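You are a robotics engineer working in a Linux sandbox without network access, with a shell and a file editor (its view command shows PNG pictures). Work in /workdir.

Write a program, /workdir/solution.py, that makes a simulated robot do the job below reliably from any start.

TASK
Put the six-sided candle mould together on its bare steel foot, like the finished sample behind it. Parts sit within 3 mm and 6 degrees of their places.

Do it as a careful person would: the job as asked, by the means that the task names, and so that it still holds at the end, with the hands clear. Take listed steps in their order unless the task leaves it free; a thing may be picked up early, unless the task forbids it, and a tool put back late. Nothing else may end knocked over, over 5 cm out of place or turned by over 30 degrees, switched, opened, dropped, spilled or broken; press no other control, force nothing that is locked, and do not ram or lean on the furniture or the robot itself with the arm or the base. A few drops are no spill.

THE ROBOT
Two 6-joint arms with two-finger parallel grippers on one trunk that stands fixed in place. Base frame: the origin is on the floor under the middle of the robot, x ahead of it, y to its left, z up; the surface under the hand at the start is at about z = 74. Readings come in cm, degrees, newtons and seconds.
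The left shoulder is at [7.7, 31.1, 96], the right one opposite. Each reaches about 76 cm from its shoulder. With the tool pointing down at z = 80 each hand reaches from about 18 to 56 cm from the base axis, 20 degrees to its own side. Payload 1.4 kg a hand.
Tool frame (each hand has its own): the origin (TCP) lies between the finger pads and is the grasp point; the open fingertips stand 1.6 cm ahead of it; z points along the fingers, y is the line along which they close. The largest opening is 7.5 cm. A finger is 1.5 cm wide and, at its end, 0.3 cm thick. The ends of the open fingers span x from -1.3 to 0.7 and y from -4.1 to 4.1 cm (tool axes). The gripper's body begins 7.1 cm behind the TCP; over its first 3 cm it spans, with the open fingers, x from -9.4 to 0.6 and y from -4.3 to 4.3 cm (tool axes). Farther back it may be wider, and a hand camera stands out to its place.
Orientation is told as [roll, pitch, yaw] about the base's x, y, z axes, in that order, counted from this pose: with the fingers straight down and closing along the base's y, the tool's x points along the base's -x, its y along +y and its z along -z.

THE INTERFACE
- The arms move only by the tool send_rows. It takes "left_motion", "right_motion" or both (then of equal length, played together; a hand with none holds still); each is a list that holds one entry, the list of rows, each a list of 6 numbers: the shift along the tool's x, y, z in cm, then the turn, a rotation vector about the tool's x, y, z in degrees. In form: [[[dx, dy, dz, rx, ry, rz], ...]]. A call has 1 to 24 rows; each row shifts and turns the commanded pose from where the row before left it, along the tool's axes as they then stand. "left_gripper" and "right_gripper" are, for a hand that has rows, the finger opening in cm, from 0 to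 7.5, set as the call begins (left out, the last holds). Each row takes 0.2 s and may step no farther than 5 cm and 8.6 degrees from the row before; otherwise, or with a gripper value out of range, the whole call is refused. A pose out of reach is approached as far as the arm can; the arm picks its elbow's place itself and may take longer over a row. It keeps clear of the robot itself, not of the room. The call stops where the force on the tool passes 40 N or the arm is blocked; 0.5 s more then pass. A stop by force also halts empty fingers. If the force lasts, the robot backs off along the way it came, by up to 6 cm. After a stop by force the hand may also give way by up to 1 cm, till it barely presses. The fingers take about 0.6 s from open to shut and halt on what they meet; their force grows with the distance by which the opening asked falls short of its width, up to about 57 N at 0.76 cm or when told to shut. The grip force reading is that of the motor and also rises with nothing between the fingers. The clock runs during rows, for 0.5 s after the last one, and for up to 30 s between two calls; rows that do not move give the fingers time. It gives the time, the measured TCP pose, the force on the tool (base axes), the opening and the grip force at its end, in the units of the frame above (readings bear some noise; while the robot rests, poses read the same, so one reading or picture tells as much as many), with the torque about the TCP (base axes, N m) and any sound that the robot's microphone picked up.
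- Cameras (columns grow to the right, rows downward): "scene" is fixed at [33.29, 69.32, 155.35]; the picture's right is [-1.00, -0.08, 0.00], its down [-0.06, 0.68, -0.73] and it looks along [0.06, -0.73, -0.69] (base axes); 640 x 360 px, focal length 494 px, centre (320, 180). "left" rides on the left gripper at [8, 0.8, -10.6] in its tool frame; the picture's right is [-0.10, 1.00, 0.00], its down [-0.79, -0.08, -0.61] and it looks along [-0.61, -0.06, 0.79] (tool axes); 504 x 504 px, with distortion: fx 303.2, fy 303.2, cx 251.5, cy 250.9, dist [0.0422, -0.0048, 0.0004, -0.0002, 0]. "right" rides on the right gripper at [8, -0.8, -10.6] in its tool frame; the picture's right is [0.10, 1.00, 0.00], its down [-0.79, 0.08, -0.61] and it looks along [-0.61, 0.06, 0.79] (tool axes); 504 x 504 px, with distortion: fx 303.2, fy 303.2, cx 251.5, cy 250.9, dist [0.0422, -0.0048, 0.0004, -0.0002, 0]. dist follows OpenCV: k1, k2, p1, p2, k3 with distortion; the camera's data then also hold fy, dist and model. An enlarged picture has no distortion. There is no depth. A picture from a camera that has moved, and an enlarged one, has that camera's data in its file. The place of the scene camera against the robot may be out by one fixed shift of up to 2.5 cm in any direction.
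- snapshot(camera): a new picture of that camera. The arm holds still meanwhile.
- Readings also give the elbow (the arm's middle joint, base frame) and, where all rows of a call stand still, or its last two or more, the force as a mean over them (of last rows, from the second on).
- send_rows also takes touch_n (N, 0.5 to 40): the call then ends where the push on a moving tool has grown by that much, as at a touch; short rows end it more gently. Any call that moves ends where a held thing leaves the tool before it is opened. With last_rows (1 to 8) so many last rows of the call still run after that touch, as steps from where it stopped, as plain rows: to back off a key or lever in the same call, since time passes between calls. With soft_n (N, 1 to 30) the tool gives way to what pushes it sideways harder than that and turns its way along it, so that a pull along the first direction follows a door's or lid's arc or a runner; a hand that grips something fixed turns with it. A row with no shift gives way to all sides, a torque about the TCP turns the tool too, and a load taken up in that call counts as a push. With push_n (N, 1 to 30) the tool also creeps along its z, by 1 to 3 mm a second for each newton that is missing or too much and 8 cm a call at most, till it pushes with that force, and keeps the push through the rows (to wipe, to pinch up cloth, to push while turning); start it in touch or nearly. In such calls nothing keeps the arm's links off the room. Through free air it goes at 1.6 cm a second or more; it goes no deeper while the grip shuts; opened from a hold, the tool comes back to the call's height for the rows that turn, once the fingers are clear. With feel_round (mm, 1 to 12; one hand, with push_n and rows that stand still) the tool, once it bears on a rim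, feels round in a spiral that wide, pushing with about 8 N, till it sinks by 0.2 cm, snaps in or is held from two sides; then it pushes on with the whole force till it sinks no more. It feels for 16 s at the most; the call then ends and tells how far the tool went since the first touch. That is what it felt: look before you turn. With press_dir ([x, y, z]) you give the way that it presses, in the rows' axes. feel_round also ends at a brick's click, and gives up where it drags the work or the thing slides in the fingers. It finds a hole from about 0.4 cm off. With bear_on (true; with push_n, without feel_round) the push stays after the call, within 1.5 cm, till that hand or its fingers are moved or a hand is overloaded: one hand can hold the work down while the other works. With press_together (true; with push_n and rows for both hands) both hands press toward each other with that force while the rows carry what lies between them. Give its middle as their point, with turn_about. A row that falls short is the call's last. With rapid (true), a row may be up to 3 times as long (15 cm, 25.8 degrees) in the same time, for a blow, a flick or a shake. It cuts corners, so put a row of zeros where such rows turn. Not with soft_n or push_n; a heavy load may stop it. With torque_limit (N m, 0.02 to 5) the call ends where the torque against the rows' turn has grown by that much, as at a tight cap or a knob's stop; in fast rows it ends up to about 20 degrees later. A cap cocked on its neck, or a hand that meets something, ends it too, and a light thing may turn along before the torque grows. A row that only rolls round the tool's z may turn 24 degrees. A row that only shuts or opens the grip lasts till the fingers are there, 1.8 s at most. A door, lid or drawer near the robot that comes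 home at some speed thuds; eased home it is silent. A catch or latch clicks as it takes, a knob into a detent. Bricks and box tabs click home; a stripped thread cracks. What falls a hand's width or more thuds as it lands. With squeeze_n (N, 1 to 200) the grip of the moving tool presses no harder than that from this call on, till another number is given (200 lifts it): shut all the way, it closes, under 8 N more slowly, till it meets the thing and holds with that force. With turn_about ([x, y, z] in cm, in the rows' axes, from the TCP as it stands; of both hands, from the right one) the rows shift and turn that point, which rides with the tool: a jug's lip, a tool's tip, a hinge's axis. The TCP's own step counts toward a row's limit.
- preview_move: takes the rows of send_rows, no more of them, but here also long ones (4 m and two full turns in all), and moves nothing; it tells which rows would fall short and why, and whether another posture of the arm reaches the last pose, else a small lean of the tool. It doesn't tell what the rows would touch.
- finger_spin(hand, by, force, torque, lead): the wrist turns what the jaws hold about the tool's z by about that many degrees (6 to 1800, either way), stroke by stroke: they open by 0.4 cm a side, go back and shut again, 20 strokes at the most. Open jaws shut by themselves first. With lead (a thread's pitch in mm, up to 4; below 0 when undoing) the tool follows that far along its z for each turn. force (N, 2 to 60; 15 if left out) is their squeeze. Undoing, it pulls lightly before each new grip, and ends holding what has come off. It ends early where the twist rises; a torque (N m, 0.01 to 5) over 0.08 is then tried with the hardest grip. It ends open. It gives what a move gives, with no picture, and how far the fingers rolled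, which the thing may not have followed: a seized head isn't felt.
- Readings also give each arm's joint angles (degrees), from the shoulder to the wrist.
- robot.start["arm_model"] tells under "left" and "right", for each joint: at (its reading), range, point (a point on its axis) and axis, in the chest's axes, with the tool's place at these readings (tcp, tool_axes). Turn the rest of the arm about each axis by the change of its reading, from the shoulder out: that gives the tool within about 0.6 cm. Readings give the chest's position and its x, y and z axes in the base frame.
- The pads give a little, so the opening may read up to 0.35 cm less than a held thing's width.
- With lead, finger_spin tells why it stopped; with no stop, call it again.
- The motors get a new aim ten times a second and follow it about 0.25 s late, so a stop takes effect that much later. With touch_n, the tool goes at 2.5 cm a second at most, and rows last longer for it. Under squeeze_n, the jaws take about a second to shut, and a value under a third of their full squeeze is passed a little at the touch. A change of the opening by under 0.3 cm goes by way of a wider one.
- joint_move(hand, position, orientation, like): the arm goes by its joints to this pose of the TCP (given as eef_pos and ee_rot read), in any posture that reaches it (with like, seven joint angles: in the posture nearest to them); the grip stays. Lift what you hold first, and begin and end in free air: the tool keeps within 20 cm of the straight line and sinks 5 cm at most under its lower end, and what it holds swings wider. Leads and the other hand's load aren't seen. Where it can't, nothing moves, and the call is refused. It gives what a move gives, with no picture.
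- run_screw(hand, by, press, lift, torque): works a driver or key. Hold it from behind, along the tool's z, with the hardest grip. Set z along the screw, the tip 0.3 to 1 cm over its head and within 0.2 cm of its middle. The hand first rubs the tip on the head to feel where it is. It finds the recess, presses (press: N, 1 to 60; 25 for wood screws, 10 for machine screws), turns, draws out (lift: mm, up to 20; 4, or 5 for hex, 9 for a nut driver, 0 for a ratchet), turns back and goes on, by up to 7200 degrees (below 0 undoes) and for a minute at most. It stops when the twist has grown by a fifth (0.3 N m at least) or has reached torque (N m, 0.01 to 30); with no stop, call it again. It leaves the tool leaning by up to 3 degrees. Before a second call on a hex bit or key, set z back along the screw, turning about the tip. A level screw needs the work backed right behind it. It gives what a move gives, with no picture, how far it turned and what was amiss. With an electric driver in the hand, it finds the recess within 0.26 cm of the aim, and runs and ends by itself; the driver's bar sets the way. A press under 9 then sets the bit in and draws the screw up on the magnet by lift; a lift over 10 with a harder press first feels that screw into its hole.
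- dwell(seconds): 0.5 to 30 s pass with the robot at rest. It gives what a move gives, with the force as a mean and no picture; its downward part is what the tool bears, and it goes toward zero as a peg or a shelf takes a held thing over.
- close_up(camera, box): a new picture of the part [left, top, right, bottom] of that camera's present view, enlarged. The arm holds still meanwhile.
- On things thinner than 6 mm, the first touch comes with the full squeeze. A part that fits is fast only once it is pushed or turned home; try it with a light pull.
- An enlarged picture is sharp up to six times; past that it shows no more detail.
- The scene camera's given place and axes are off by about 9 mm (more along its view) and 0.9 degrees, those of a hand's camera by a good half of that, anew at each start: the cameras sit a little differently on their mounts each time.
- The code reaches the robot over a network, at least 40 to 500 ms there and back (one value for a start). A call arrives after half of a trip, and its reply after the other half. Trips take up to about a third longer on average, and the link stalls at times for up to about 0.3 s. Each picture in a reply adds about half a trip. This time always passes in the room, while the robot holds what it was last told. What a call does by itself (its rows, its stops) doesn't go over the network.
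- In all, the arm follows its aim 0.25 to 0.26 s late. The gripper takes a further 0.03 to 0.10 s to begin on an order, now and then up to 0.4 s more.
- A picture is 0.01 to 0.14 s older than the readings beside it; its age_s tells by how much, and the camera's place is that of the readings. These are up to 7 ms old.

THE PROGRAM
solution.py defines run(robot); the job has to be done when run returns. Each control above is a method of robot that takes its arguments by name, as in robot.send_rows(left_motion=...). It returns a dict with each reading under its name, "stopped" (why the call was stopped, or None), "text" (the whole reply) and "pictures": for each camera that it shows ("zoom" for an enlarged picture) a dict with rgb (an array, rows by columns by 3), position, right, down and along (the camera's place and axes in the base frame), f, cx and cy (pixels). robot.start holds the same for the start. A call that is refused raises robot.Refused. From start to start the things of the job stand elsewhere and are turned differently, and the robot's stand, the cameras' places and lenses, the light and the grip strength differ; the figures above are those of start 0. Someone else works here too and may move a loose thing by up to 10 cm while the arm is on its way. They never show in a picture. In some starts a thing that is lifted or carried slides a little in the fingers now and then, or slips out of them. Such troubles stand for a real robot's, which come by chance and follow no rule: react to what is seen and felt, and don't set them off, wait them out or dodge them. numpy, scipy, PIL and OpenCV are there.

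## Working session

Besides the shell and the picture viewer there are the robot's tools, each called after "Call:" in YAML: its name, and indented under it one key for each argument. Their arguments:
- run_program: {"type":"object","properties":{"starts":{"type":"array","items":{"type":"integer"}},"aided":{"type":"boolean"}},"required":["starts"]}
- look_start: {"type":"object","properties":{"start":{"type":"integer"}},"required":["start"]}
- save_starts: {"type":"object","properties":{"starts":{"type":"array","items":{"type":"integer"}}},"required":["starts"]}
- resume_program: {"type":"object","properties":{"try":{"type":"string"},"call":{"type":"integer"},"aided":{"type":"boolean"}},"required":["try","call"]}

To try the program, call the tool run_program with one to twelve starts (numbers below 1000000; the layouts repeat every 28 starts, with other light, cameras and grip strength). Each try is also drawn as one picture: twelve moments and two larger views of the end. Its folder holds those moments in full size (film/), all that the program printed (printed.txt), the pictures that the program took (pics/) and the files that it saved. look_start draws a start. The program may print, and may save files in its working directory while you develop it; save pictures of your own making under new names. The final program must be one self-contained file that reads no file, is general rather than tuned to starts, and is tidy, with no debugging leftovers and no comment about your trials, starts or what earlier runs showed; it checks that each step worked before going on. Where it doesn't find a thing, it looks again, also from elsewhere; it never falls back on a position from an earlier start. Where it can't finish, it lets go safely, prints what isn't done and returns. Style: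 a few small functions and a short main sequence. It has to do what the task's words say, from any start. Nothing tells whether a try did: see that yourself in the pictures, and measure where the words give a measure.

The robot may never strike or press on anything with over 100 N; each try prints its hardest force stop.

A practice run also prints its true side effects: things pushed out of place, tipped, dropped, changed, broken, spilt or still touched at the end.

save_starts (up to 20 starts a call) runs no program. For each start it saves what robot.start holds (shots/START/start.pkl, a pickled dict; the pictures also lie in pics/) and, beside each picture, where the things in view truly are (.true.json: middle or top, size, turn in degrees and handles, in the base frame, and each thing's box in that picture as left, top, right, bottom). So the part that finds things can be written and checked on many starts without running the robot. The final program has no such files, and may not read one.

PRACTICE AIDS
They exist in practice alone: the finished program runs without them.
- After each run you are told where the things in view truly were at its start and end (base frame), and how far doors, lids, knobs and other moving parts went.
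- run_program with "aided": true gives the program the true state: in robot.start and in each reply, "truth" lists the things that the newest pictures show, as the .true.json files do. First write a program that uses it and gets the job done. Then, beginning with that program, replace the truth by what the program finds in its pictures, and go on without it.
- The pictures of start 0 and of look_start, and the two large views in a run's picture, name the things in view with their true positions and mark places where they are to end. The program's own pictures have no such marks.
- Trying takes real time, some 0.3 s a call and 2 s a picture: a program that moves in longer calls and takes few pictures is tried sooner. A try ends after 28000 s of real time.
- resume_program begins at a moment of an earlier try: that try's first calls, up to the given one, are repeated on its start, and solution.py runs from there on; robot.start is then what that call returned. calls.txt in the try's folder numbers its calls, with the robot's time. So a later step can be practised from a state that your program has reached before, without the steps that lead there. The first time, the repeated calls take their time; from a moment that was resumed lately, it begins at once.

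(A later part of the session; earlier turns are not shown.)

Call:
run_program:
  starts: [0,4,6,9,11,18]
  aided: true

```text
start 0: the program ran to its end; ended at 103 s after 47 calls; force stops 0; side effects: none; picture: runs/009_start0/film.png
truly, at the start (base frame, cm): brass wick pin middle [60.6, -5.2, 80.7], turned -117.0 degrees; clear mould half middle [44.6, 14.8, 78.2], turned -85.0 degrees; clear mould half middle [51.6, 16.7, 78.2], turned 137.0 degrees; red collar middle [42.7, -8.9, 74.7], turned 35.0 degrees; black centring cap middle [58.2, -21.0, 74.8], turned -71.0 degrees; short amber wall middle [30.7, 63.0, 77.0], turned -90.0 degrees; short amber wall middle [34.9, 63.0, 77.0], turned -90.0 degrees; long amber wall middle [39.1, 63.0, 77.0], turned -90.0 degrees; glass dome middle [52.0, -40.0, 83.1], turned -90.0 degrees; wall rest middle [37.0, 63.0, 74.9], turned -90.0 degrees; long amber wall middle [43.3, 63.0, 77.0], turned -90.0 degrees; mould foot middle [50.0, 4.0, 75.4], turned -90.0 degrees; green stem holder middle [39.0, -46.0, 75.6], turned -90.0 degrees; pin block middle [60.7, -5.3, 75.3], turned -117.0 degrees; finished sample middle [67.5, 6.0, 81.9], turned -90.0 degrees
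truly, at the end (base frame, cm): brass wick pin middle [60.6, -5.2, 80.7], turned -117.0 degrees; clear mould half middle [44.6, 14.8, 78.2], turned -85.0 degrees; clear mould half middle [51.6, 16.7, 78.2], turned 137.0 degrees; red collar middle [42.7, -8.9, 74.7], turned 35.0 degrees; black centring cap middle [58.2, -21.0, 74.8], turned -71.0 degrees; glass dome middle [52.0, -40.0, 83.1], turned -90.0 degrees; green stem holder middle [39.0, -46.0, 75.6], turned -90.0 degrees; walnut base middle [50.0, -60.0, 75.3], turned -90.0 degrees

start 4: the program ran to its end; ended at 111 s after 51 calls; force stops 0; side effects: none; picture: runs/009_start4/film.png
truly, at the start (base frame, cm): brass wick pin middle [47.6, -12.0, 80.7], turned -82.0 degrees; clear mould half middle [26.1, -5.9, 78.2], turned 159.0 degrees; clear mould half middle [35.1, -15.7, 78.2], turned -176.0 degrees; red collar middle [25.2, 17.6, 74.7], turned 93.0 degrees; black centring cap middle [47.1, -23.0, 74.8], turned -34.0 degrees; mould foot middle [40.0, -1.0, 75.4], turned -90.0 degrees; glass dome middle [42.0, -45.0, 83.1], turned -90.0 degrees; pin block middle [47.7, -12.0, 75.3], turned -82.0 degrees; finished sample middle [57.5, 1.0, 81.9], turned -90.0 degrees; green stem holder middle [29.0, -51.0, 75.6], turned -90.0 degrees
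truly, at the end (base frame, cm): brass wick pin middle [47.6, -12.0, 80.7], turned -82.0 degrees; clear mould half middle [26.1, -5.9, 78.2], turned 159.0 degrees; clear mould half middle [35.1, -15.7, 78.2], turned -176.0 degrees; red collar middle [25.2, 17.6, 74.7], turned 93.0 degrees; black centring cap middle [47.1, -23.0, 74.8], turned -34.0 degrees; glass dome middle [42.0, -45.0, 83.1], turned -90.0 degrees; green stem holder middle [29.0, -51.0, 75.6], turned -90.0 degrees; pin block middle [47.7, -12.0, 75.3], turned -82.0 degrees; walnut base middle [40.0, -65.0, 75.3], turned -90.0 degrees

start 6: the program ran to its end; ended at 101 s after 49 calls; force stops 0; side effects: none; picture: runs/009_start6/film.png
truly, at the start (base frame, cm): brass wick pin middle [59.7, -20.7, 80.7], turned -100.0 degrees; clear mould half middle [43.4, 1.3, 78.2], turned 48.0 degrees; clear mould half middle [42.0, -8.8, 78.2], turned 31.0 degrees; red collar middle [54.1, -32.0, 74.7], turned -164.0 degrees; black centring cap middle [44.3, -26.6, 74.8], turned 55.0 degrees; mould foot middle [55.0, -6.0, 75.4], turned -90.0 degrees; pin block middle [59.8, -20.8, 75.3], turned -100.0 degrees; glass dome middle [57.0, -50.0, 83.1], turned -90.0 degrees; green stem holder middle [44.0, -56.0, 75.6], turned -90.0 degrees
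truly, at the end (base frame, cm): brass wick pin middle [59.7, -20.7, 80.7], turned -100.0 degrees; clear mould half middle [43.4, 1.3, 78.2], turned 48.0 degrees; clear mould half middle [42.0, -8.8, 78.2], turned 31.0 degrees; red collar middle [54.1, -32.0, 74.7], turned -164.0 degrees; black centring cap middle [44.3, -26.6, 74.8], turned 55.0 degrees; glass dome middle [57.0, -50.0, 83.1], turned -90.0 degrees; green stem holder middle [44.0, -56.0, 75.6], turned -90.0 degrees

start 9: the program ran to its end; ended at 114 s after 54 calls; force stops 0; side effects: none; picture: runs/009_start9/film.png
truly, at the start (base frame, cm): brass wick pin middle [59.4, -9.0, 80.7], turned -87.0 degrees; clear mould half middle [46.2, 9.6, 78.2], turned 83.0 degrees; clear mould half middle [37.2, 11.0, 78.2], turned 157.0 degrees; red collar middle [47.2, -17.4, 74.7], turned -91.0 degrees; black centring cap middle [33.9, 2.5, 74.8], turned 1.0 degrees; mould foot middle [45.0, -1.0, 75.4], turned -90.0 degrees; finished sample middle [62.5, 1.0, 81.9], turned -90.0 degrees; glass dome middle [47.0, -45.0, 83.1], turned -90.0 degrees; pin block middle [59.6, -9.1, 75.3], turned -87.0 degrees
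truly, at the end (base frame, cm): brass wick pin middle [59.4, -9.0, 80.7], turned -87.0 degrees; clear mould half middle [46.2, 9.6, 78.2], turned 83.0 degrees; clear mould half middle [37.2, 11.0, 78.2], turned 157.0 degrees; red collar middle [47.2, -17.4, 74.7], turned -91.0 degrees; black centring cap middle [33.9, 2.5, 74.8], turned 1.0 degrees; glass dome middle [47.0, -45.0, 83.1], turned -90.0 degrees; green stem holder middle [34.0, -51.0, 75.6], turned -90.0 degrees; short amber wall middle [25.7, 58.0, 77.0], turned -90.0 degrees; short amber wall middle [29.9, 58.0, 77.0], turned -90.0 degrees; long amber wall middle [34.1, 58.0, 77.0], turned -90.0 degrees; long amber wall middle [38.3, 58.0, 77.0], turned -90.0 degrees; wall rest middle [32.0, 58.0, 74.9], turned -90.0 degrees; walnut base middle [45.0, -65.0, 75.3], turned -90.0 degrees

start 11: the program ran to its end; ended at 109 s after 54 calls; force stops 0; side effects: none; picture: runs/009_start11/film.png
truly, at the start (base frame, cm): brass wick pin middle [46.9, -14.4, 80.7], turned -82.0 degrees; clear mould half middle [29.7, -20.7, 78.2], turned 64.0 degrees; clear mould half middle [39.4, 15.6, 78.2], turned -13.0 degrees; red collar middle [38.4, -20.0, 74.7], turned 46.0 degrees; black centring cap middle [29.4, -6.3, 74.8], turned -128.0 degrees; pin block middle [47.1, -14.5, 75.3], turned -82.0 degrees; mould foot middle [45.0, -1.0, 75.4], turned -90.0 degrees; glass dome middle [47.0, -45.0, 83.1], turned -90.0 degrees; finished sample middle [62.5, 1.0, 81.9], turned -90.0 degrees
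truly, at the end (base frame, cm): brass wick pin middle [46.9, -14.4, 80.7], turned -82.0 degrees; clear mould half middle [29.7, -20.7, 78.2], turned 64.0 degrees; clear mould half middle [39.4, 15.6, 78.2], turned -13.0 degrees; red collar middle [38.4, -20.0, 74.7], turned 46.0 degrees; black centring cap middle [29.4, -6.3, 74.8], turned -128.0 degrees; glass dome middle [47.0, -45.0, 83.1], turned -90.0 degrees; green stem holder middle [34.0, -51.0, 75.6], turned -90.0 degrees; short amber wall middle [25.7, 58.0, 77.0], turned -90.0 degrees; short amber wall middle [29.9, 58.0, 77.0], turned -90.0 degrees; long amber wall middle [34.1, 58.0, 77.0], turned -90.0 degrees; long amber wall middle [38.3, 58.0, 77.0], turned -90.0 degrees; wall rest middle [32.0, 58.0, 74.9], turned -90.0 degrees; pin block middle [47.1, -14.5, 75.3], turned -82.0 degrees; walnut base middle [45.0, -65.0, 75.3], turned -90.0 degrees

start 18: the program ran to its end; ended at 105 s after 48 calls; force stops 0; side effects: none; picture: runs/009_start18/film.png
truly, at the start (base frame, cm): brass wick pin middle [51.2, -14.3, 80.7], turned -117.0 degrees; clear mould half middle [41.5, 15.9, 78.2], turned -158.0 degrees; clear mould half middle [38.0, -6.8, 78.2], turned -131.0 degrees; red collar middle [39.8, -19.4, 74.7], turned -45.0 degrees; black centring cap middle [54.2, -21.7, 74.8], turned 176.0 degrees; pin block middle [51.3, -14.5, 75.3], turned -117.0 degrees; glass dome middle [52.0, -45.0, 83.1], turned -90.0 degrees; mould foot middle [50.0, -1.0, 75.4], turned -90.0 degrees; green stem holder middle [39.0, -51.0, 75.6], turned -90.0 degrees; finished sample middle [67.5, 1.0, 81.9], turned -90.0 degrees
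truly, at the end (base frame, cm): brass wick pin middle [51.2, -14.3, 80.7], turned -117.0 degrees; clear mould half middle [41.5, 15.9, 78.2], turned -158.0 degrees; clear mould half middle [38.0, -6.8, 78.2], turned -131.0 degrees; red collar middle [39.8, -19.4, 74.7], turned -45.0 degrees; black centring cap middle [54.2, -21.7, 74.8], turned 176.0 degrees; glass dome middle [52.0, -45.0, 83.1], turned -90.0 degrees; green stem holder middle [39.0, -51.0, 75.6], turned -90.0 degrees; pin block middle [51.3, -14.5, 75.3], turned -117.0 degrees
```

```bash
cd /workdir && ls -la . src dev runs | head -100 && cat src/10_geom.py src/20_shapes.py
```

```text
.:
total 48
drwxr-xr-x  8 agent agent 4096 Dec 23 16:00 .
drwxr-xr-x 22 root  root  4096 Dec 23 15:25 ..
drwxr-xr-x  2 agent agent 4096 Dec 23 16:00 dev
-rw-r--r--  1 agent agent  986 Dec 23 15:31 lay.py
-rw-r--r--  1 agent agent  585 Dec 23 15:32 mont.py
drwxr-xr-x  2 agent agent 4096 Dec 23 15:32 pics
drwxr-xr-x 15 agent agent 4096 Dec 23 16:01 runs
drwxr-xr-x 30 agent agent 4096 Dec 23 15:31 shots
-rw-r--r--  1 agent agent 5270 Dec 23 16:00 solution.py
drwxr-xr-x  2 agent agent 4096 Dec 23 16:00 src
drwxr-xr-x  3 agent agent 4096 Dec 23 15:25 start0

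dev:
total 64
drwxr-xr-x 2 agent agent 4096 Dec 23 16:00 .
drwxr-xr-x 8 agent agent 4096 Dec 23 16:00 ..
-rw-r--r-- 1 agent agent 1584 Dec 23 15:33 base0.py
-rw-r--r-- 1 agent agent 1927 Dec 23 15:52 base1.py
-rw-r--r-- 1 agent agent 7019 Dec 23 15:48 fit0.py
-rw-r--r-- 1 agent agent 1016 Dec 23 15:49 half.pkl
-rw-r--r-- 1 agent agent 2332 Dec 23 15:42 kin.py
-rw-r--r-- 1 agent agent  692 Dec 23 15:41 kin_check.py
-rw-r--r-- 1 agent agent 1026 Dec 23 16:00 lib.py
-rw-r--r-- 1 agent agent 1709 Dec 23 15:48 meas.py
-rw-r--r-- 1 agent agent 1670 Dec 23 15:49 meas2.py
-rw-r--r-- 1 agent agent  588 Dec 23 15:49 meas3.py
-rw-r--r-- 1 agent agent 1468 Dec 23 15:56 meas4.py
-rw-r--r-- 1 agent agent 1166 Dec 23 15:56 meas5.py
-rw-r--r-- 1 agent agent  614 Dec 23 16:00 t_fing.py

runs:
total 60
drwxr-xr-x 15 agent agent 4096 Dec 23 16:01 .
drwxr-xr-x  8 agent agent 4096 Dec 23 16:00 ..
drwxr-xr-x  3 agent agent 4096 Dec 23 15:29 002_start1
drwxr-xr-x  4 agent agent 4096 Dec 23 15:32 004_start6
drwxr-xr-x  4 agent agent 4096 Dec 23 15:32 004_start8
drwxr-xr-x  4 agent agent 4096 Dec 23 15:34 005_start24
drwxr-xr-x  4 agent agent 4096 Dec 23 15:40 006_start24
drwxr-xr-x  4 agent agent 4096 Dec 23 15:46 007_start24
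drwxr-xr-x  4 agent agent 4096 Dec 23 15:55 008_start24
drwxr-xr-x  4 agent agent 4096 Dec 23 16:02 009_start0
drwxr-xr-x  4 agent agent 4096 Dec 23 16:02 009_start11
drwxr-xr-x  4 agent agent 4096 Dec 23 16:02 009_start18
drwxr-xr-x  4 agent agent 4096 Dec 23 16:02 009_start4
drwxr-xr-x  4 agent agent 4096 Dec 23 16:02 009_start6
drwxr-xr-x  4 agent agent 4096 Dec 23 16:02 009_start9

src:
total 32
drwxr-xr-x 2 agent agent 4096 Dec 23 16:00 .
drwxr-xr-x 8 agent agent 4096 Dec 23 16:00 ..
-rw-r--r-- 1 agent agent 1559 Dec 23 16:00 10_geom.py
-rw-r--r-- 1 agent agent 6235 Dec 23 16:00 20_shapes.py
-rw-r--r-- 1 agent agent 9954 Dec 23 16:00 30_vision.py
import itertools

import cv2
import numpy as np
from scipy.spatial.transform import Rotation

# ---------------------------------------------------------------- geometry (cm, degrees)

TABLE = 74.0
DOWN = np.diag([-1.0, 1.0, -1.0])


def turn(vector):
    return Rotation.from_rotvec(vector, degrees=True).as_matrix()


def rot(axis, degrees):
    c, s = np.cos(np.radians(degrees)), np.sin(np.radians(degrees))
    return np.array({'x': [[1, 0, 0], [0, c, -s], [0, s, c]],
                     'y': [[c, 0, s], [0, 1, 0], [-s, 0, c]],
                     'z': [[c, -s, 0], [s, c, 0], [0, 0, 1]]}[axis], float)


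def pose(R=np.eye(3), p=(0, 0, 0)):
    T = np.eye(4)
    T[:3, :3], T[:3, 3] = R, p
    return T


def shift(x=0.0, y=0.0, z=0.0):
    return pose(p=(x, y, z))


def spin(axis, degrees):
    return pose(rot(axis, degrees))


def inv(T):
    return pose(T[:3, :3].T, -T[:3, :3].T @ T[:3, 3])


def apply(T, points):
    return np.asarray(points) @ T[:3, :3].T + T[:3, 3]


def twist(T):
    """A pose as shift and rotation vector."""
    return np.r_[T[:3, 3], Rotation.from_matrix(T[:3, :3]).as_rotvec(degrees=True)]


def untwist(v):
    return pose(turn(v[3:]), v[:3])


def square(R):
    U, _, V = np.linalg.svd(R)
    return U @ V


def unit(v):
    return v / (np.linalg.norm(v, axis=-1, keepdims=True) + 1e-12)


def tilt(T):
    return np.degrees(np.arccos(np.clip(T[2, 2], -1, 1)))


def heading(v):
    return np.degrees(np.arctan2(v[1], v[0]))


def wrap(degrees, period=360):
    return (degrees + period / 2) % period - period / 2


# ---------------------------------------------------------------- shapes of the parts

def sweep(grid, ring):
    """Faces and edges of a closed profile (first axis) swept through stations (second axis)."""
    above = np.roll(grid, -1, 0)
    faces = np.stack([grid[:, :-1], grid[:, 1:], above[:, 1:], above[:, :-1]], 2)
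    normals = unit(np.cross(faces[:, :, 2] - faces[:, :, 0], faces[:, :, 3] - faces[:, :, 1]))
    along = np.stack([grid[:, :-1], grid[:, 1:], np.roll(normals, 1, 0), normals], 2)
    if ring:
        across = np.stack([grid[:, :-1], above[:, :-1], np.roll(normals, 1, 1), normals], 2)
    else:
        ends = [unit(np.cross(grid[:, j], above[:, j]).sum(0)) for j in (0, -1)]
        sides = np.concatenate([normals[:, :1] * 0 + ends[0], normals, normals[:, :1] * 0 - ends[1]], 1)
        across = np.stack([grid, above, sides[:, :-1], sides[:, 1:]], 2)
    return faces.reshape(-1, 4, 3), np.r_[along.reshape(-1, 4, 3), across.reshape(-1, 4, 3)]


def lathe(profile, sides, used=None):
    """A solid of revolution; a profile point is (distance of the flats from the axis, height)."""
    angle = np.arange((used or sides) + 1) * 2 * np.pi / sides
    corner = 1 / np.cos(np.pi / sides) if sides == 6 else 1.0
    grid = [np.c_[r * corner * np.cos(angle), r * corner * np.sin(angle), z + 0 * angle] for r, z in profile]
    return sweep(np.array(grid), used is None)


def spoke(direction):
    grid = [[(r, y, z) for r in (0.85, 1.8)] for y, z in ((-0.2, 0.9), (-0.2, 1.3), (0.2, 1.3), (0.2, 0.9))]
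    return sweep(apply(spin('z', direction), grid), False)


class Shape:
    """A part's faces and its edges, cut into short pieces, with the kind of colour that it has."""

    def __init__(self, paint, *solids, symmetry=360, clear=False):
        self.paint, self.symmetry, self.clear = paint, symmetry, clear
        self.faces = np.concatenate([solid[0] for solid in solids])
        pieces = []
        for a, b, n1, n2 in np.concatenate([solid[1] for solid in solids]):
            count = max(1, round(np.linalg.norm(b - a) / 0.6))
            pieces += [(a + (b - a) * i / count, a + (b - a) * (i + 1) / count, n1, n2) for i in range(count)]
        self.pieces = np.array(pieces)
        self.corners = np.unique(self.faces.reshape(-1, 3).round(3), axis=0)
        self.middle = (self.corners.min(0) + self.corners.max(0)) / 2
        self.radius = np.linalg.norm(self.corners - self.middle, axis=1).max()

    def edges(self, eye):
        """The pieces that face an eye, and their weights: outlines count more than creases."""
        a, b, n1, n2 = self.pieces.transpose(1, 0, 2)
        front1, front2 = ((eye - a) * n1).sum(1) > 0, ((eye - a) * n2).sum(1) > 0
        crease = np.clip(1.1 - 1.15 * (n1 * n2).sum(1), 0, 0.6) * ((n1 * n2).sum(1) < 0.9)
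        weight = np.where(front1 != front2, 1.0, crease * front1) * np.linalg.norm(b - a, axis=1)
        return self.pieces[weight > 0, :2], weight[weight > 0]

    def patches(self, eye):
        """Points spread over the faces that look toward an eye."""
        f = self.faces
        area = (np.cross(f[:, 2] - f[:, 0], f[:, 3] - f[:, 1]) * unit(eye - f[:, 0])).sum(1).clip(0)
        rng = np.random.default_rng(0)
        f = f[rng.choice(len(f), 40, p=area / area.sum())]
        u, v = rng.uniform(0.2, 0.8, (2, 40, 1))
        return (f[:, 0] * (1 - u) + f[:, 1] * u) * (1 - v) + (f[:, 3] * (1 - u) + f[:, 2] * u) * v


FLOOR, RIM, BOSS, PIN_SEAT = 1.8, 2.9, 2.3, 0.8    # heights on the foot
HALF_TALL, LEDGE, CAP_SKIRT = 8.5, 4.0, 0.9
PIN_LONG, PIN_IN_BLOCK, BLOCK_TALL = 12.5, 0.5, 2.6

FOOT = Shape('pale', lathe([(0, 0.15), (5.5, 0.15), (5.5, 1.7), (5.4, FLOOR), (0, FLOOR)], 48),
             lathe([(3.0, FLOOR), (3.0, RIM), (2.56, RIM), (2.36, 2.6), (2.36, FLOOR)], 6),
             lathe([(0.71, FLOOR), (0.71, BOSS), (0.43, BOSS), (0.22, 2.09), (0.22, FLOOR)], 16), symmetry=60)
HALF = Shape('pale', lathe([(2.0, 0), (2.25, 0), (2.3, 0.15), (2.3, 3.7), (2.61, LEDGE), (2.3, LEDGE),
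                            (2.3, 8.35), (2.23, HALF_TALL), (2.0, HALF_TALL)], 6, 3), clear=True)
COLLAR = Shape('red', lathe([(2.5, 0), (2.85, 0), (2.85, 1.4), (2.49, 1.4), (2.345, 1.15), (2.345, 0.25)], 6),
               symmetry=60)
CAP = Shape('black', lathe([(2.5, 0), (2.8, 0), (2.8, 1.2), (2.7, 1.3), (1.8, 1.3), (1.8, CAP_SKIRT),
                            (2.35, CAP_SKIRT), (2.35, 0.25)], 6),
            lathe([(0.62, 0.3), (0.865, 0.3), (0.865, 1.6), (0.265, 1.6), (0.265, 1.0)], 16),
            *[spoke(direction) for direction in (30, 150, 270)], symmetry=120)
PIN = Shape('yellow', lathe([(0, 0), (0.1, 0), (0.2, 0.2), (0.2, 12.3), (0.1, PIN_LONG), (0, PIN_LONG)], 16))
BLOCK = Shape('yellow', lathe([(0, 0), (2.0, 0), (2.0, BLOCK_TALL), (0.34, BLOCK_TALL), (0.24, 2.45),
                               (0, 2.45)], 24))

FINGER_INNER = [(0.5, 0, 1.6), (-0.5, 0, 1.6), (-0.8, 0, 1.36), (-1.29, 0, 0.83), (-2.18, 0, -0.31)]
FINGER_OUTER = [(0.65, 0.14, 1.26), (0.65, 0.244, 0.88), (0.65, 0.446, -0.25), (0.65, 0.62, -1.22),
                (0.65, 0.717, -1.54), (0.65, 1.367, -3.09)]


def finger_outline(opening):
    """The fingers' edges as the hand's own camera sees them, in the tool frame."""
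    outline = Shape.__new__(Shape)
    pieces = [(a + (b - a) * i / 2, a + (b - a) * (i + 1) / 2) for side in (1, -1)
              for line in (FINGER_INNER, FINGER_OUTER)
              for a, b in itertools.pairwise((np.array(line) + (0, opening / 2, 0)) * (1, side, 1)) for i in (0, 1)]
    outline.edges = lambda eye: (np.array(pieces), np.ones(len(pieces)))
    outline.clear, outline.middle = True, np.zeros(3)
    return outline


def finger_faces(opening):
    """Faces a little larger than the fingers and the gripper's body, in the tool frame."""
    levels = ((1.75, -0.7, 0.8, 0.3), (-1.4, -3.2, 0.8, 0.8), (-4.3, -5.7, 0.8, 2.0), (-5.3, -9.5, 0.8, 2.4),
              (-7.1, -9.5, 0.8, 2.4))
    corners = [[(x0, -0.06, z), (x1, -0.06, z), (x1, y, z), (x0, y, z)] for z, x0, x1, y in levels]
    finger = sweep(np.array(corners).transpose(1, 0, 2), False)[0] + (0, opening / 2, 0)
    body = [[(0.9, -7, -6.2), (0.9, 7, -6.2), (0.9, 7, -12), (0.9, -7, -12)]]
    return np.r_[finger, finger * (1, -1, 1), body]
```

```bash
cd /workdir && cat src/30_vision.py dev/lib.py dev/kin.py dev/base1.py
```

```text
# ---------------------------------------------------------------- vision

def ramp(x, low, high):
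    return np.clip((x - low) / (high - low), 0, 1)


class View:
    """A picture without distortion, its camera's pose, and faces that are known to block the sight."""

    def __init__(self, picture, camera, blockers=np.zeros((0, 4, 3))):
        self.camera, self.blockers, self.f = camera, blockers, picture['f']
        self.centre = np.array([picture['cx'], picture['cy']]) - 0.5
        self.rgb = np.ascontiguousarray(picture['rgb'])
        if 'dist' in picture:
            K = np.array([[self.f, 0, self.centre[0]], [0, self.f, self.centre[1]], [0, 0, 1]])
            self.rgb = cv2.undistort(self.rgb, K, np.array(picture['dist']))
        self.image = cv2.GaussianBlur(self.rgb.astype(np.float32), (0, 0), 0.8)
        self.size = np.array(self.rgb.shape[1::-1])

    @property
    def eye(self):
        return self.camera[:3, 3]

    def moved(self, change):
        """The same picture after a correction of its camera's pose."""
        self.camera, self.blockers = change @ self.camera, apply(change, self.blockers)
        return self

    def pixels(self, points):
        p = (points - self.eye) @ self.camera[:3, :3]
        return self.centre + self.f * p[..., :2] / np.maximum(p[..., 2:], 0.1)

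    def shows(self, points, blockers=None):
        """Which points lie in the picture with nothing in front of them."""
        px = self.pixels(points)
        faces = self.blockers if blockers is None else np.r_[self.blockers, blockers]
        corners, rays = np.r_[faces[:, :3], faces[:, [0, 2, 3]]] - self.eye, points - self.eye
        normal = np.cross(corners[:, 1] - corners[:, 0], corners[:, 2] - corners[:, 0])
        depth = (normal * corners[:, 0]).sum(1)
        hit = np.abs(rays @ normal.T) * (1 - 0.03 / np.linalg.norm(rays, axis=1))[:, None] > np.abs(depth)
        for i in range(3):
            hit &= (rays @ np.cross(corners[:, i], corners[:, (i + 1) % 3]).T) * depth > 0
        return (px > 2).all(1) & (px < self.size - 3).all(1) & ~hit.any(1)

    def paint(self, kind):
        """How much each pixel has a kind of colour."""
        r, g, b = np.log(self.image + 4).transpose(2, 0, 1)
        red = ramp(r - g, 0.25, 0.5) * ramp(g - b, 0.45, 0.25)
        yellow = ramp(g - b, 0.15, 0.3) * ramp(r - b, 0.25, 0.45)
        black = ramp(g - np.percentile(g, 80), -0.3, -0.55) * (1 - red) * (1 - yellow)
        pale = ramp(r - b - min(np.percentile(r - b, 15), -0.1), 0.06, 0.16) * (1 - red) * (1 - black)
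        return {'red': red, 'yellow': yellow, 'black': black, 'pale': pale}[kind]

    def steps(self, pieces, reach):
        """Colour steps across edge pieces: the pieces' normals, the steps' places and their strengths."""
        a, b = self.pixels(pieces[:, 0]), self.pixels(pieces[:, 1])
        middle, normal = (a + b) / 2, unit((b - a) @ [[0, 1], [-1, 0]])
        across = np.arange(-reach - 2, reach + 3)
        grid = (middle[:, None, None] + (b - a)[:, None, None] * np.linspace(-0.4, 0.4, 7)[:, None, None]
                + normal[:, None, None] * across[:, None]).astype(np.float32).reshape(-1, len(across), 2)
        profile = cv2.remap(self.image, grid, None, cv2.INTER_LINEAR, borderMode=cv2.BORDER_REPLICATE)
        profile = profile.reshape(len(a), 7, -1, 3).mean(1)
        slope = np.linalg.norm(profile[:, 2:] - profile[:, :-2], axis=2) / 2
        before, peak, after = slope[:, :-2], slope[:, 1:-1], slope[:, 2:]
        strength = np.where((peak > before) & (peak >= after), peak ** 2 / (peak ** 2 + 2.0 ** 2), 0)
        place = across[2:-2] + np.clip((before - after) / np.minimum(2 * (before + after) - 4 * peak, -1e-6), -.5, .5)
        best = np.argsort(-strength, axis=1)[:, :8]
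        place = (normal * middle).sum(1)[:, None] + np.take_along_axis(place, best, 1)
        return normal, place, np.take_along_axis(strength, best, 1)


def visible_edges(shape, T, view):
    pieces, weight = shape.edges(apply(inv(T), view.eye))
    seen = view.shows(apply(T, pieces.mean(1)), None if shape.clear else apply(T, shape.faces))
    return pieces[seen], weight[seen], weight[seen].sum() / weight.sum()


def edge_terms(T, middle, evidence, blur):
    """Normal equations that draw a pose toward the colour steps found in one view, and its match there."""
    view, points, weight, (normal, place, strength) = evidence
    p = apply(inv(view.camera) @ T, points)
    miss = place - (normal * (view.centre + view.f * p[:, :2] / p[:, 2:])).sum(1)[:, None]
    match = strength * np.exp(-0.5 * (miss / blur) ** 2)
    best = (np.arange(len(points)), match.argmax(1))
    miss, match = miss[best], match[best] * weight
    slope = np.c_[normal, -(normal * p[:, :2]).sum(1) / p[:, 2]] * view.f / p[:, 2:] @ view.camera[:3, :3].T @ T[:3, :3]
    J = np.c_[slope, np.radians(np.cross(points - middle, slope))]
    return (J.T * match) @ J / blur ** 2, (J.T * match) @ miss / blur ** 2, match.sum()


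def fit(shape, guess, views, slack, lean, swing=None, tries=16):
    """The pose near a guess at which a shape's edges match the views best, and the match from 0 to 1.

    The guess may be off by about slack (cm), lean (degrees of tilt) and swing (degrees about its axis).
    """
    rng = np.random.default_rng(0)
    spread = np.r_[np.ones(3) * slack, lean, lean, lean if swing is None else swing]
    centre = shift(*shape.middle)
    T, score = guess, 0.0
    for scale, count in ((1.0, tries), (0.3, tries // 2), (0.0, 1)):
        evidence, wide = [], 1.5
        for view in views:
            pieces, weight, _ = visible_edges(shape, T, view)
            if len(pieces) > 5:
                zoom = view.f / np.linalg.norm(apply(T, shape.middle) - view.eye)
                wide = max(wide, scale * zoom * (spread[:3].max() + 0.05 * lean) / 2)
                evidence.append((view, pieces.mean(1), weight, view.steps(apply(T, pieces), int(4 * wide))))
        if not evidence:
            return guess, 0.0
        results = []
        for attempt in range(count):
            U = T @ centre @ untwist(rng.normal(size=6) * spread * scale * 0.7 * (attempt > 0)) @ inv(centre)
            for blur in np.geomspace(max(1.5, wide / (1 + attempt % 2)), 1.0, 7):
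                terms = [edge_terms(U, shape.middle, e, blur) for e in evidence]
                drift = twist(inv(guess @ centre) @ U @ centre)
                H = sum(t[0] for t in terms) + np.diag(1 / spread ** 2)
                U = U @ centre @ untwist(np.linalg.solve(H, sum(t[1] for t in terms) - drift / spread ** 2)) @ inv(centre)
            match = sum(edge_terms(U, shape.middle, e, 1.0)[2] for e in evidence) / sum(e[2].sum() for e in evidence)
            results.append((match - 0.002 * ((drift / spread) ** 2).sum(), match, U))
        _, score, T = max(results, key=lambda result: result[0])
    return T, score


def painted(shape, T, view):
    """The share of a shape's visible surface that has its colour."""
    points = apply(T, shape.patches(apply(inv(T), view.eye)))
    x, y = view.pixels(points[view.shows(points)]).round().astype(int).T
    return view.paint(shape.paint)[y, x].mean() if len(x) > 4 else 0.0


def edge_maps(view, step):
    """For eight directions, how clearly an edge runs that way within about step pixels of each pixel."""
    image = cv2.GaussianBlur(view.image, (0, 0), max(0.3, step / 6))
    dx, dy = cv2.Sobel(image, -1, 1, 0, scale=1 / 8), cv2.Sobel(image, -1, 0, 1, scale=1 / 8)
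    xx, yy, xy = (dx * dx).sum(2), (dy * dy).sum(2), (dx * dy).sum(2)
    strength, angle = (xx + yy) / (xx + yy + (4.0 / max(1, step / 4)) ** 2), np.arctan2(2 * xy, xx - yy) / 2
    maps = np.array([cv2.GaussianBlur(strength * np.cos(angle - k * np.pi / 8) ** 8, (0, 0), step / 2.5)
                     for k in range(8)])
    return np.sqrt(maps) - 0.7 * np.sqrt(maps.mean(0))


def search(shape, view, stances, centre, reach, step=0.4, keep=4):
    """The likeliest places of a shape on the table; stances are its possible poses at x = y = 0."""
    grid = np.mgrid[-reach:reach + 0.01:step, -reach:reach + 0.01:step].reshape(2, -1).T + centre[:2]
    paint = view.paint(shape.paint)
    zoom = view.f / np.linalg.norm(np.r_[centre[:2], TABLE] - view.eye)
    maps, found = edge_maps(view, step * zoom), []
    tiles = np.unique((grid - centre[:2] + 4) // 8, axis=0, return_inverse=True)[1].ravel()
    for tile, stance in itertools.product(range(tiles.max() + 1), stances):
        spots = np.pad(grid[tiles == tile], ((0, 0), (0, 1)))
        T = shift(*spots.mean(0)) @ stance
        eye = apply(inv(T), view.eye)

        def cells(points):
            px = view.pixels(apply(stance, points) + spots[:, None]).round().astype(int)
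            return px[..., 1].clip(0, view.size[1] - 1), px[..., 0].clip(0, view.size[0] - 1)

        colour = paint[cells(shape.patches(eye)[:16])].mean(1)
        spots, colour = spots[colour > 0.35], colour[colour > 0.35]
        if len(spots):
            pieces, weight = shape.edges(eye)
            pieces = pieces[np.searchsorted(weight.cumsum(), np.linspace(0.003, 0.997, 120) * weight.sum())]
            dx, dy = np.diff(view.pixels(apply(T, pieces)), axis=1)[:, 0].T
            way = np.round(np.arctan2(dx, -dy) / np.pi * 8).astype(int) % 8
            score = maps[(way, *cells(pieces.mean(1)))].mean(1) * (0.4 + 0.6 * colour)
            found.append((score.max(), shift(*spots[score.argmax()]) @ stance))
    best = []
    for score, T in sorted(found, key=lambda item: -item[0]):
        gaps = [np.abs(twist(inv(U @ shift(*shape.middle)) @ T @ shift(*shape.middle))) for _, U in best]
        if len(best) < keep and all(gap[:3].max() > 1.5 or gap[3:].max() > 25 for gap in gaps):
            best.append((score, T))
    return best


def standing(shape, step=10):
    round_part = shape in (BLOCK, PIN)
    return [pose(rot('z', yaw), (0, 0, TABLE)) for yaw in range(0, 1 if round_part else shape.symmetry, step)]
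import glob,pickle,json,time,os,sys
for f in sorted(glob.glob('/workdir/src/[1-8]*.py')): exec(compile(open(f).read(),f,'exec'))
np.set_printoptions(precision=2,suppress=True,linewidth=160)
def cam_of(p): return pose(square(np.c_[p['right'],p['down'],p['along']]),p['position'])
def draw(v,items,sc=1.0,text=None):
    img=cv2.resize(v.rgb,None,fx=sc,fy=sc,interpolation=cv2.INTER_CUBIC)
    for it in items:
        shape,T=it[:2];col=it[2] if len(it)>2 else (255,255,0)
        for a,b in (v.pixels(apply(T,visible_edges(shape,T,v)[0]))+.5)*sc-.5:
            cv2.line(img,tuple(((a+(b-a)*.3)*16).astype(int)),tuple(((a+(b-a)*.7)*16).astype(int)),col,1,cv2.LINE_AA,4)
    if text: cv2.putText(img,text,(3,14),0,.5,(255,255,0),1)
    return img
def mont(ims,n,name='/workdir/pics/m.png'):
    ims=list(ims)
    while len(ims)%n: ims.append(ims[0]*0)
    cv2.imwrite(name,np.vstack([np.hstack(ims[i:i+n]) for i in range(0,len(ims),n)])[:,:,::-1])
def eul(T): return Rotation.from_matrix(T[:3,:3]).as_euler('ZYX',degrees=True)
import numpy as np, pickle
from scipy.spatial.transform import Rotation as Rot
DOWN = np.diag([-1.0, 1.0, -1.0])
SHOULDER = {'left': np.array([6.0, 30.0, 96.0]), 'right': np.array([6.0, -30.0, 96.0])}
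UPPER, FORE, FORE_BEND, DROP = 26.4, np.hypot(24.5, 6.0), np.arctan2(6.0, 24.5), 7.4
WRIST = np.array([-4.4, 0.0, -16.63])
Q_LOW = np.array([-140.0, -88, 2, -88, -88, -118])
Q_HIGH = np.array([140.0, 118, 175, 88, 88, 118])
def rot(axis, deg):
    c, s = np.cos(np.radians(deg)), np.sin(np.radians(deg))
    return np.array({'x': [[1, 0, 0], [0, c, -s], [0, s, c]], 'y': [[c, 0, s], [0, 1, 0], [-s, 0, c]],
                     'z': [[c, -s, 0], [s, c, 0], [0, 0, 1]]}[axis], float)
def pose(R=np.eye(3), p=(0, 0, 0)):
    T = np.eye(4)
    T[:3, :3], T[:3, 3] = R, p
    return T
def inv(T):
    return pose(T[:3, :3].T, -T[:3, :3].T @ T[:3, 3])
def rotvec(R):
    return Rot.from_matrix(R[:3, :3]).as_rotvec(degrees=True)
def turn(v):
    return Rot.from_rotvec(v, degrees=True).as_matrix()
def forward(side, q):
    R = rot('z', q[0])
    p = SHOULDER[side] + R @ [2.0, 0, 0]
    for angle, link in ((q[1], (0, 0, UPPER)), (q[2] - 90, (24.5, 0, 6.0)), (q[3] - 90, (0, 0, -DROP))):
        R = R @ rot('y', angle)
        p = p + R @ link
    R = R @ rot('x', -q[4]) @ rot('z', -q[5]) @ DOWN
    return pose(R, p - R @ WRIST)
def inverse(side, T):
    w = T[:3, :3] @ WRIST + T[:3, 3] - SHOULDER[side]
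    q1 = np.degrees(np.arctan2(w[1], w[0]))
    M = rot('z', -q1) @ T[:3, :3] @ DOWN
    pitch = np.arctan2(M[0, 2], M[2, 2])
    q5, q6 = np.arcsin(np.clip(M[1, 2], -1, 1)), -np.arctan2(M[1, 0], M[1, 1])
    r, h = np.hypot(w[0], w[1]) - 2.0 + DROP * np.sin(pitch), w[2] + DROP * np.cos(pitch)
    c = (r * r + h * h - UPPER ** 2 - FORE ** 2) / (2 * UPPER * FORE)
    if abs(c) >= 1:
        return None
    bend = np.arccos(c)
    q2 = np.arctan2(r, h) - np.arctan2(FORE * np.sin(bend), UPPER + FORE * c)
    q3 = bend + FORE_BEND
    return np.r_[q1, np.degrees([q2, q3, pitch - q2 - q3 + np.pi, q5, q6])]
def read_pose(reply, side):
    R = Rot.from_euler('xyz', reply[side + '_ee_rot'], degrees=True).as_matrix() @ DOWN
    return pose(R, reply[side + '_eef_pos'])
def tool(yaw,pitch,p): return pose(rot('z',yaw)@rot('y',-pitch)@DOWN,p)
def row(A,B):
    D=inv(A)@B
    return [float(x) for x in np.r_[D[:3,3],rotvec(D)]]
LOG=[]
class Arm:
    def __init__(s,robot,n):
        s.robot=robot;s.n=n;s.r=robot.start;s.q=inverse(n,read_pose(s.r,n))
    def rows(s,qs,grip=None,**kw):
        for i in range(0,len(qs),24):
            T=[forward(s.n,q) for q in [s.q]+qs[i:i+24]]
            a={s.n+'_motion':[[row(a,b) for a,b in zip(T,T[1:])]]}
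            if grip is not None:a[s.n+'_gripper']=grip
            s.r=s.robot.send_rows(**a,**kw);s.q=qs[i:i+24][-1]
            if s.r['stopped'] or 'reach' in s.r['text']:print('STOP',s.r['stopped'],s.r['text'][-300:])
    def ok(s,T):
        q=inverse(s.n,T)
        return q is not None and (q>Q_LOW+3).all() and (q<Q_HIGH-3).all() and q[2]>28
    def go(s,T,grip=None,dither=True,**kw):
        if not s.ok(T): print('unreachable',s.n,T[:3,3],inverse(s.n,T));return False
        q=inverse(s.n,T);n=int(np.abs(q-s.q).max()/4)+1
        qs=[s.q+(q-s.q)*k/n for k in range(1,n+1)]
        if dither: qs+=[q+(-1)**i*1.5*(1-i/11)*np.array([.5,1,-1,.7,.7,.7]) for i in range(12)]
        s.rows(qs,grip,**kw);return True
def proj(p,X):
    d=np.array(X)-p['position']; z=d@p['along']
    return p['cx']+p['f']*(d@p['right'])/z, p['cy']+p['f']*(d@p['down'])/z
def zoom(a,tag,X,rad,other=None):
    C=read_pose(a.r,a.n)@pose(np.array([[.1,1,0],[-.79,.08,-.61],[-.61,.06,.79]]).T*([[1,1,1],[1,1,1],[1,1,1]] if a.n=='right' else [[-1,1,1],[1,-1,-1],[1,1,1]]),[8,-.8 if a.n=='right' else .8,-10.6])
    Y=(np.array(X)-C[:3,3])@C[:3,:3];u,v=252+303*Y[:2]/Y[2];h=min(250,max(42,rad*303/Y[2]))
    u=np.clip(u,h,504-h);v=np.clip(v,h,504-h)
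    r=a.robot.close_up(camera=a.n,box=[int(u-h),int(v-h),int(u+h),int(v+h)])
    LOG.append((tag,a.n,r['pictures']['zoom'],{k:v for k,v in a.r.items() if k not in('pictures','text','arm_model')},r.get('truth')))
def aim(X,yaw,pitch,d,side=1.0):
    T=tool(yaw,pitch,X);return pose(T[:3,:3],np.array(X)-T[:3,:3]@[side,0,d])
def dump(): pickle.dump(LOG,open('log.pkl','wb'))
```

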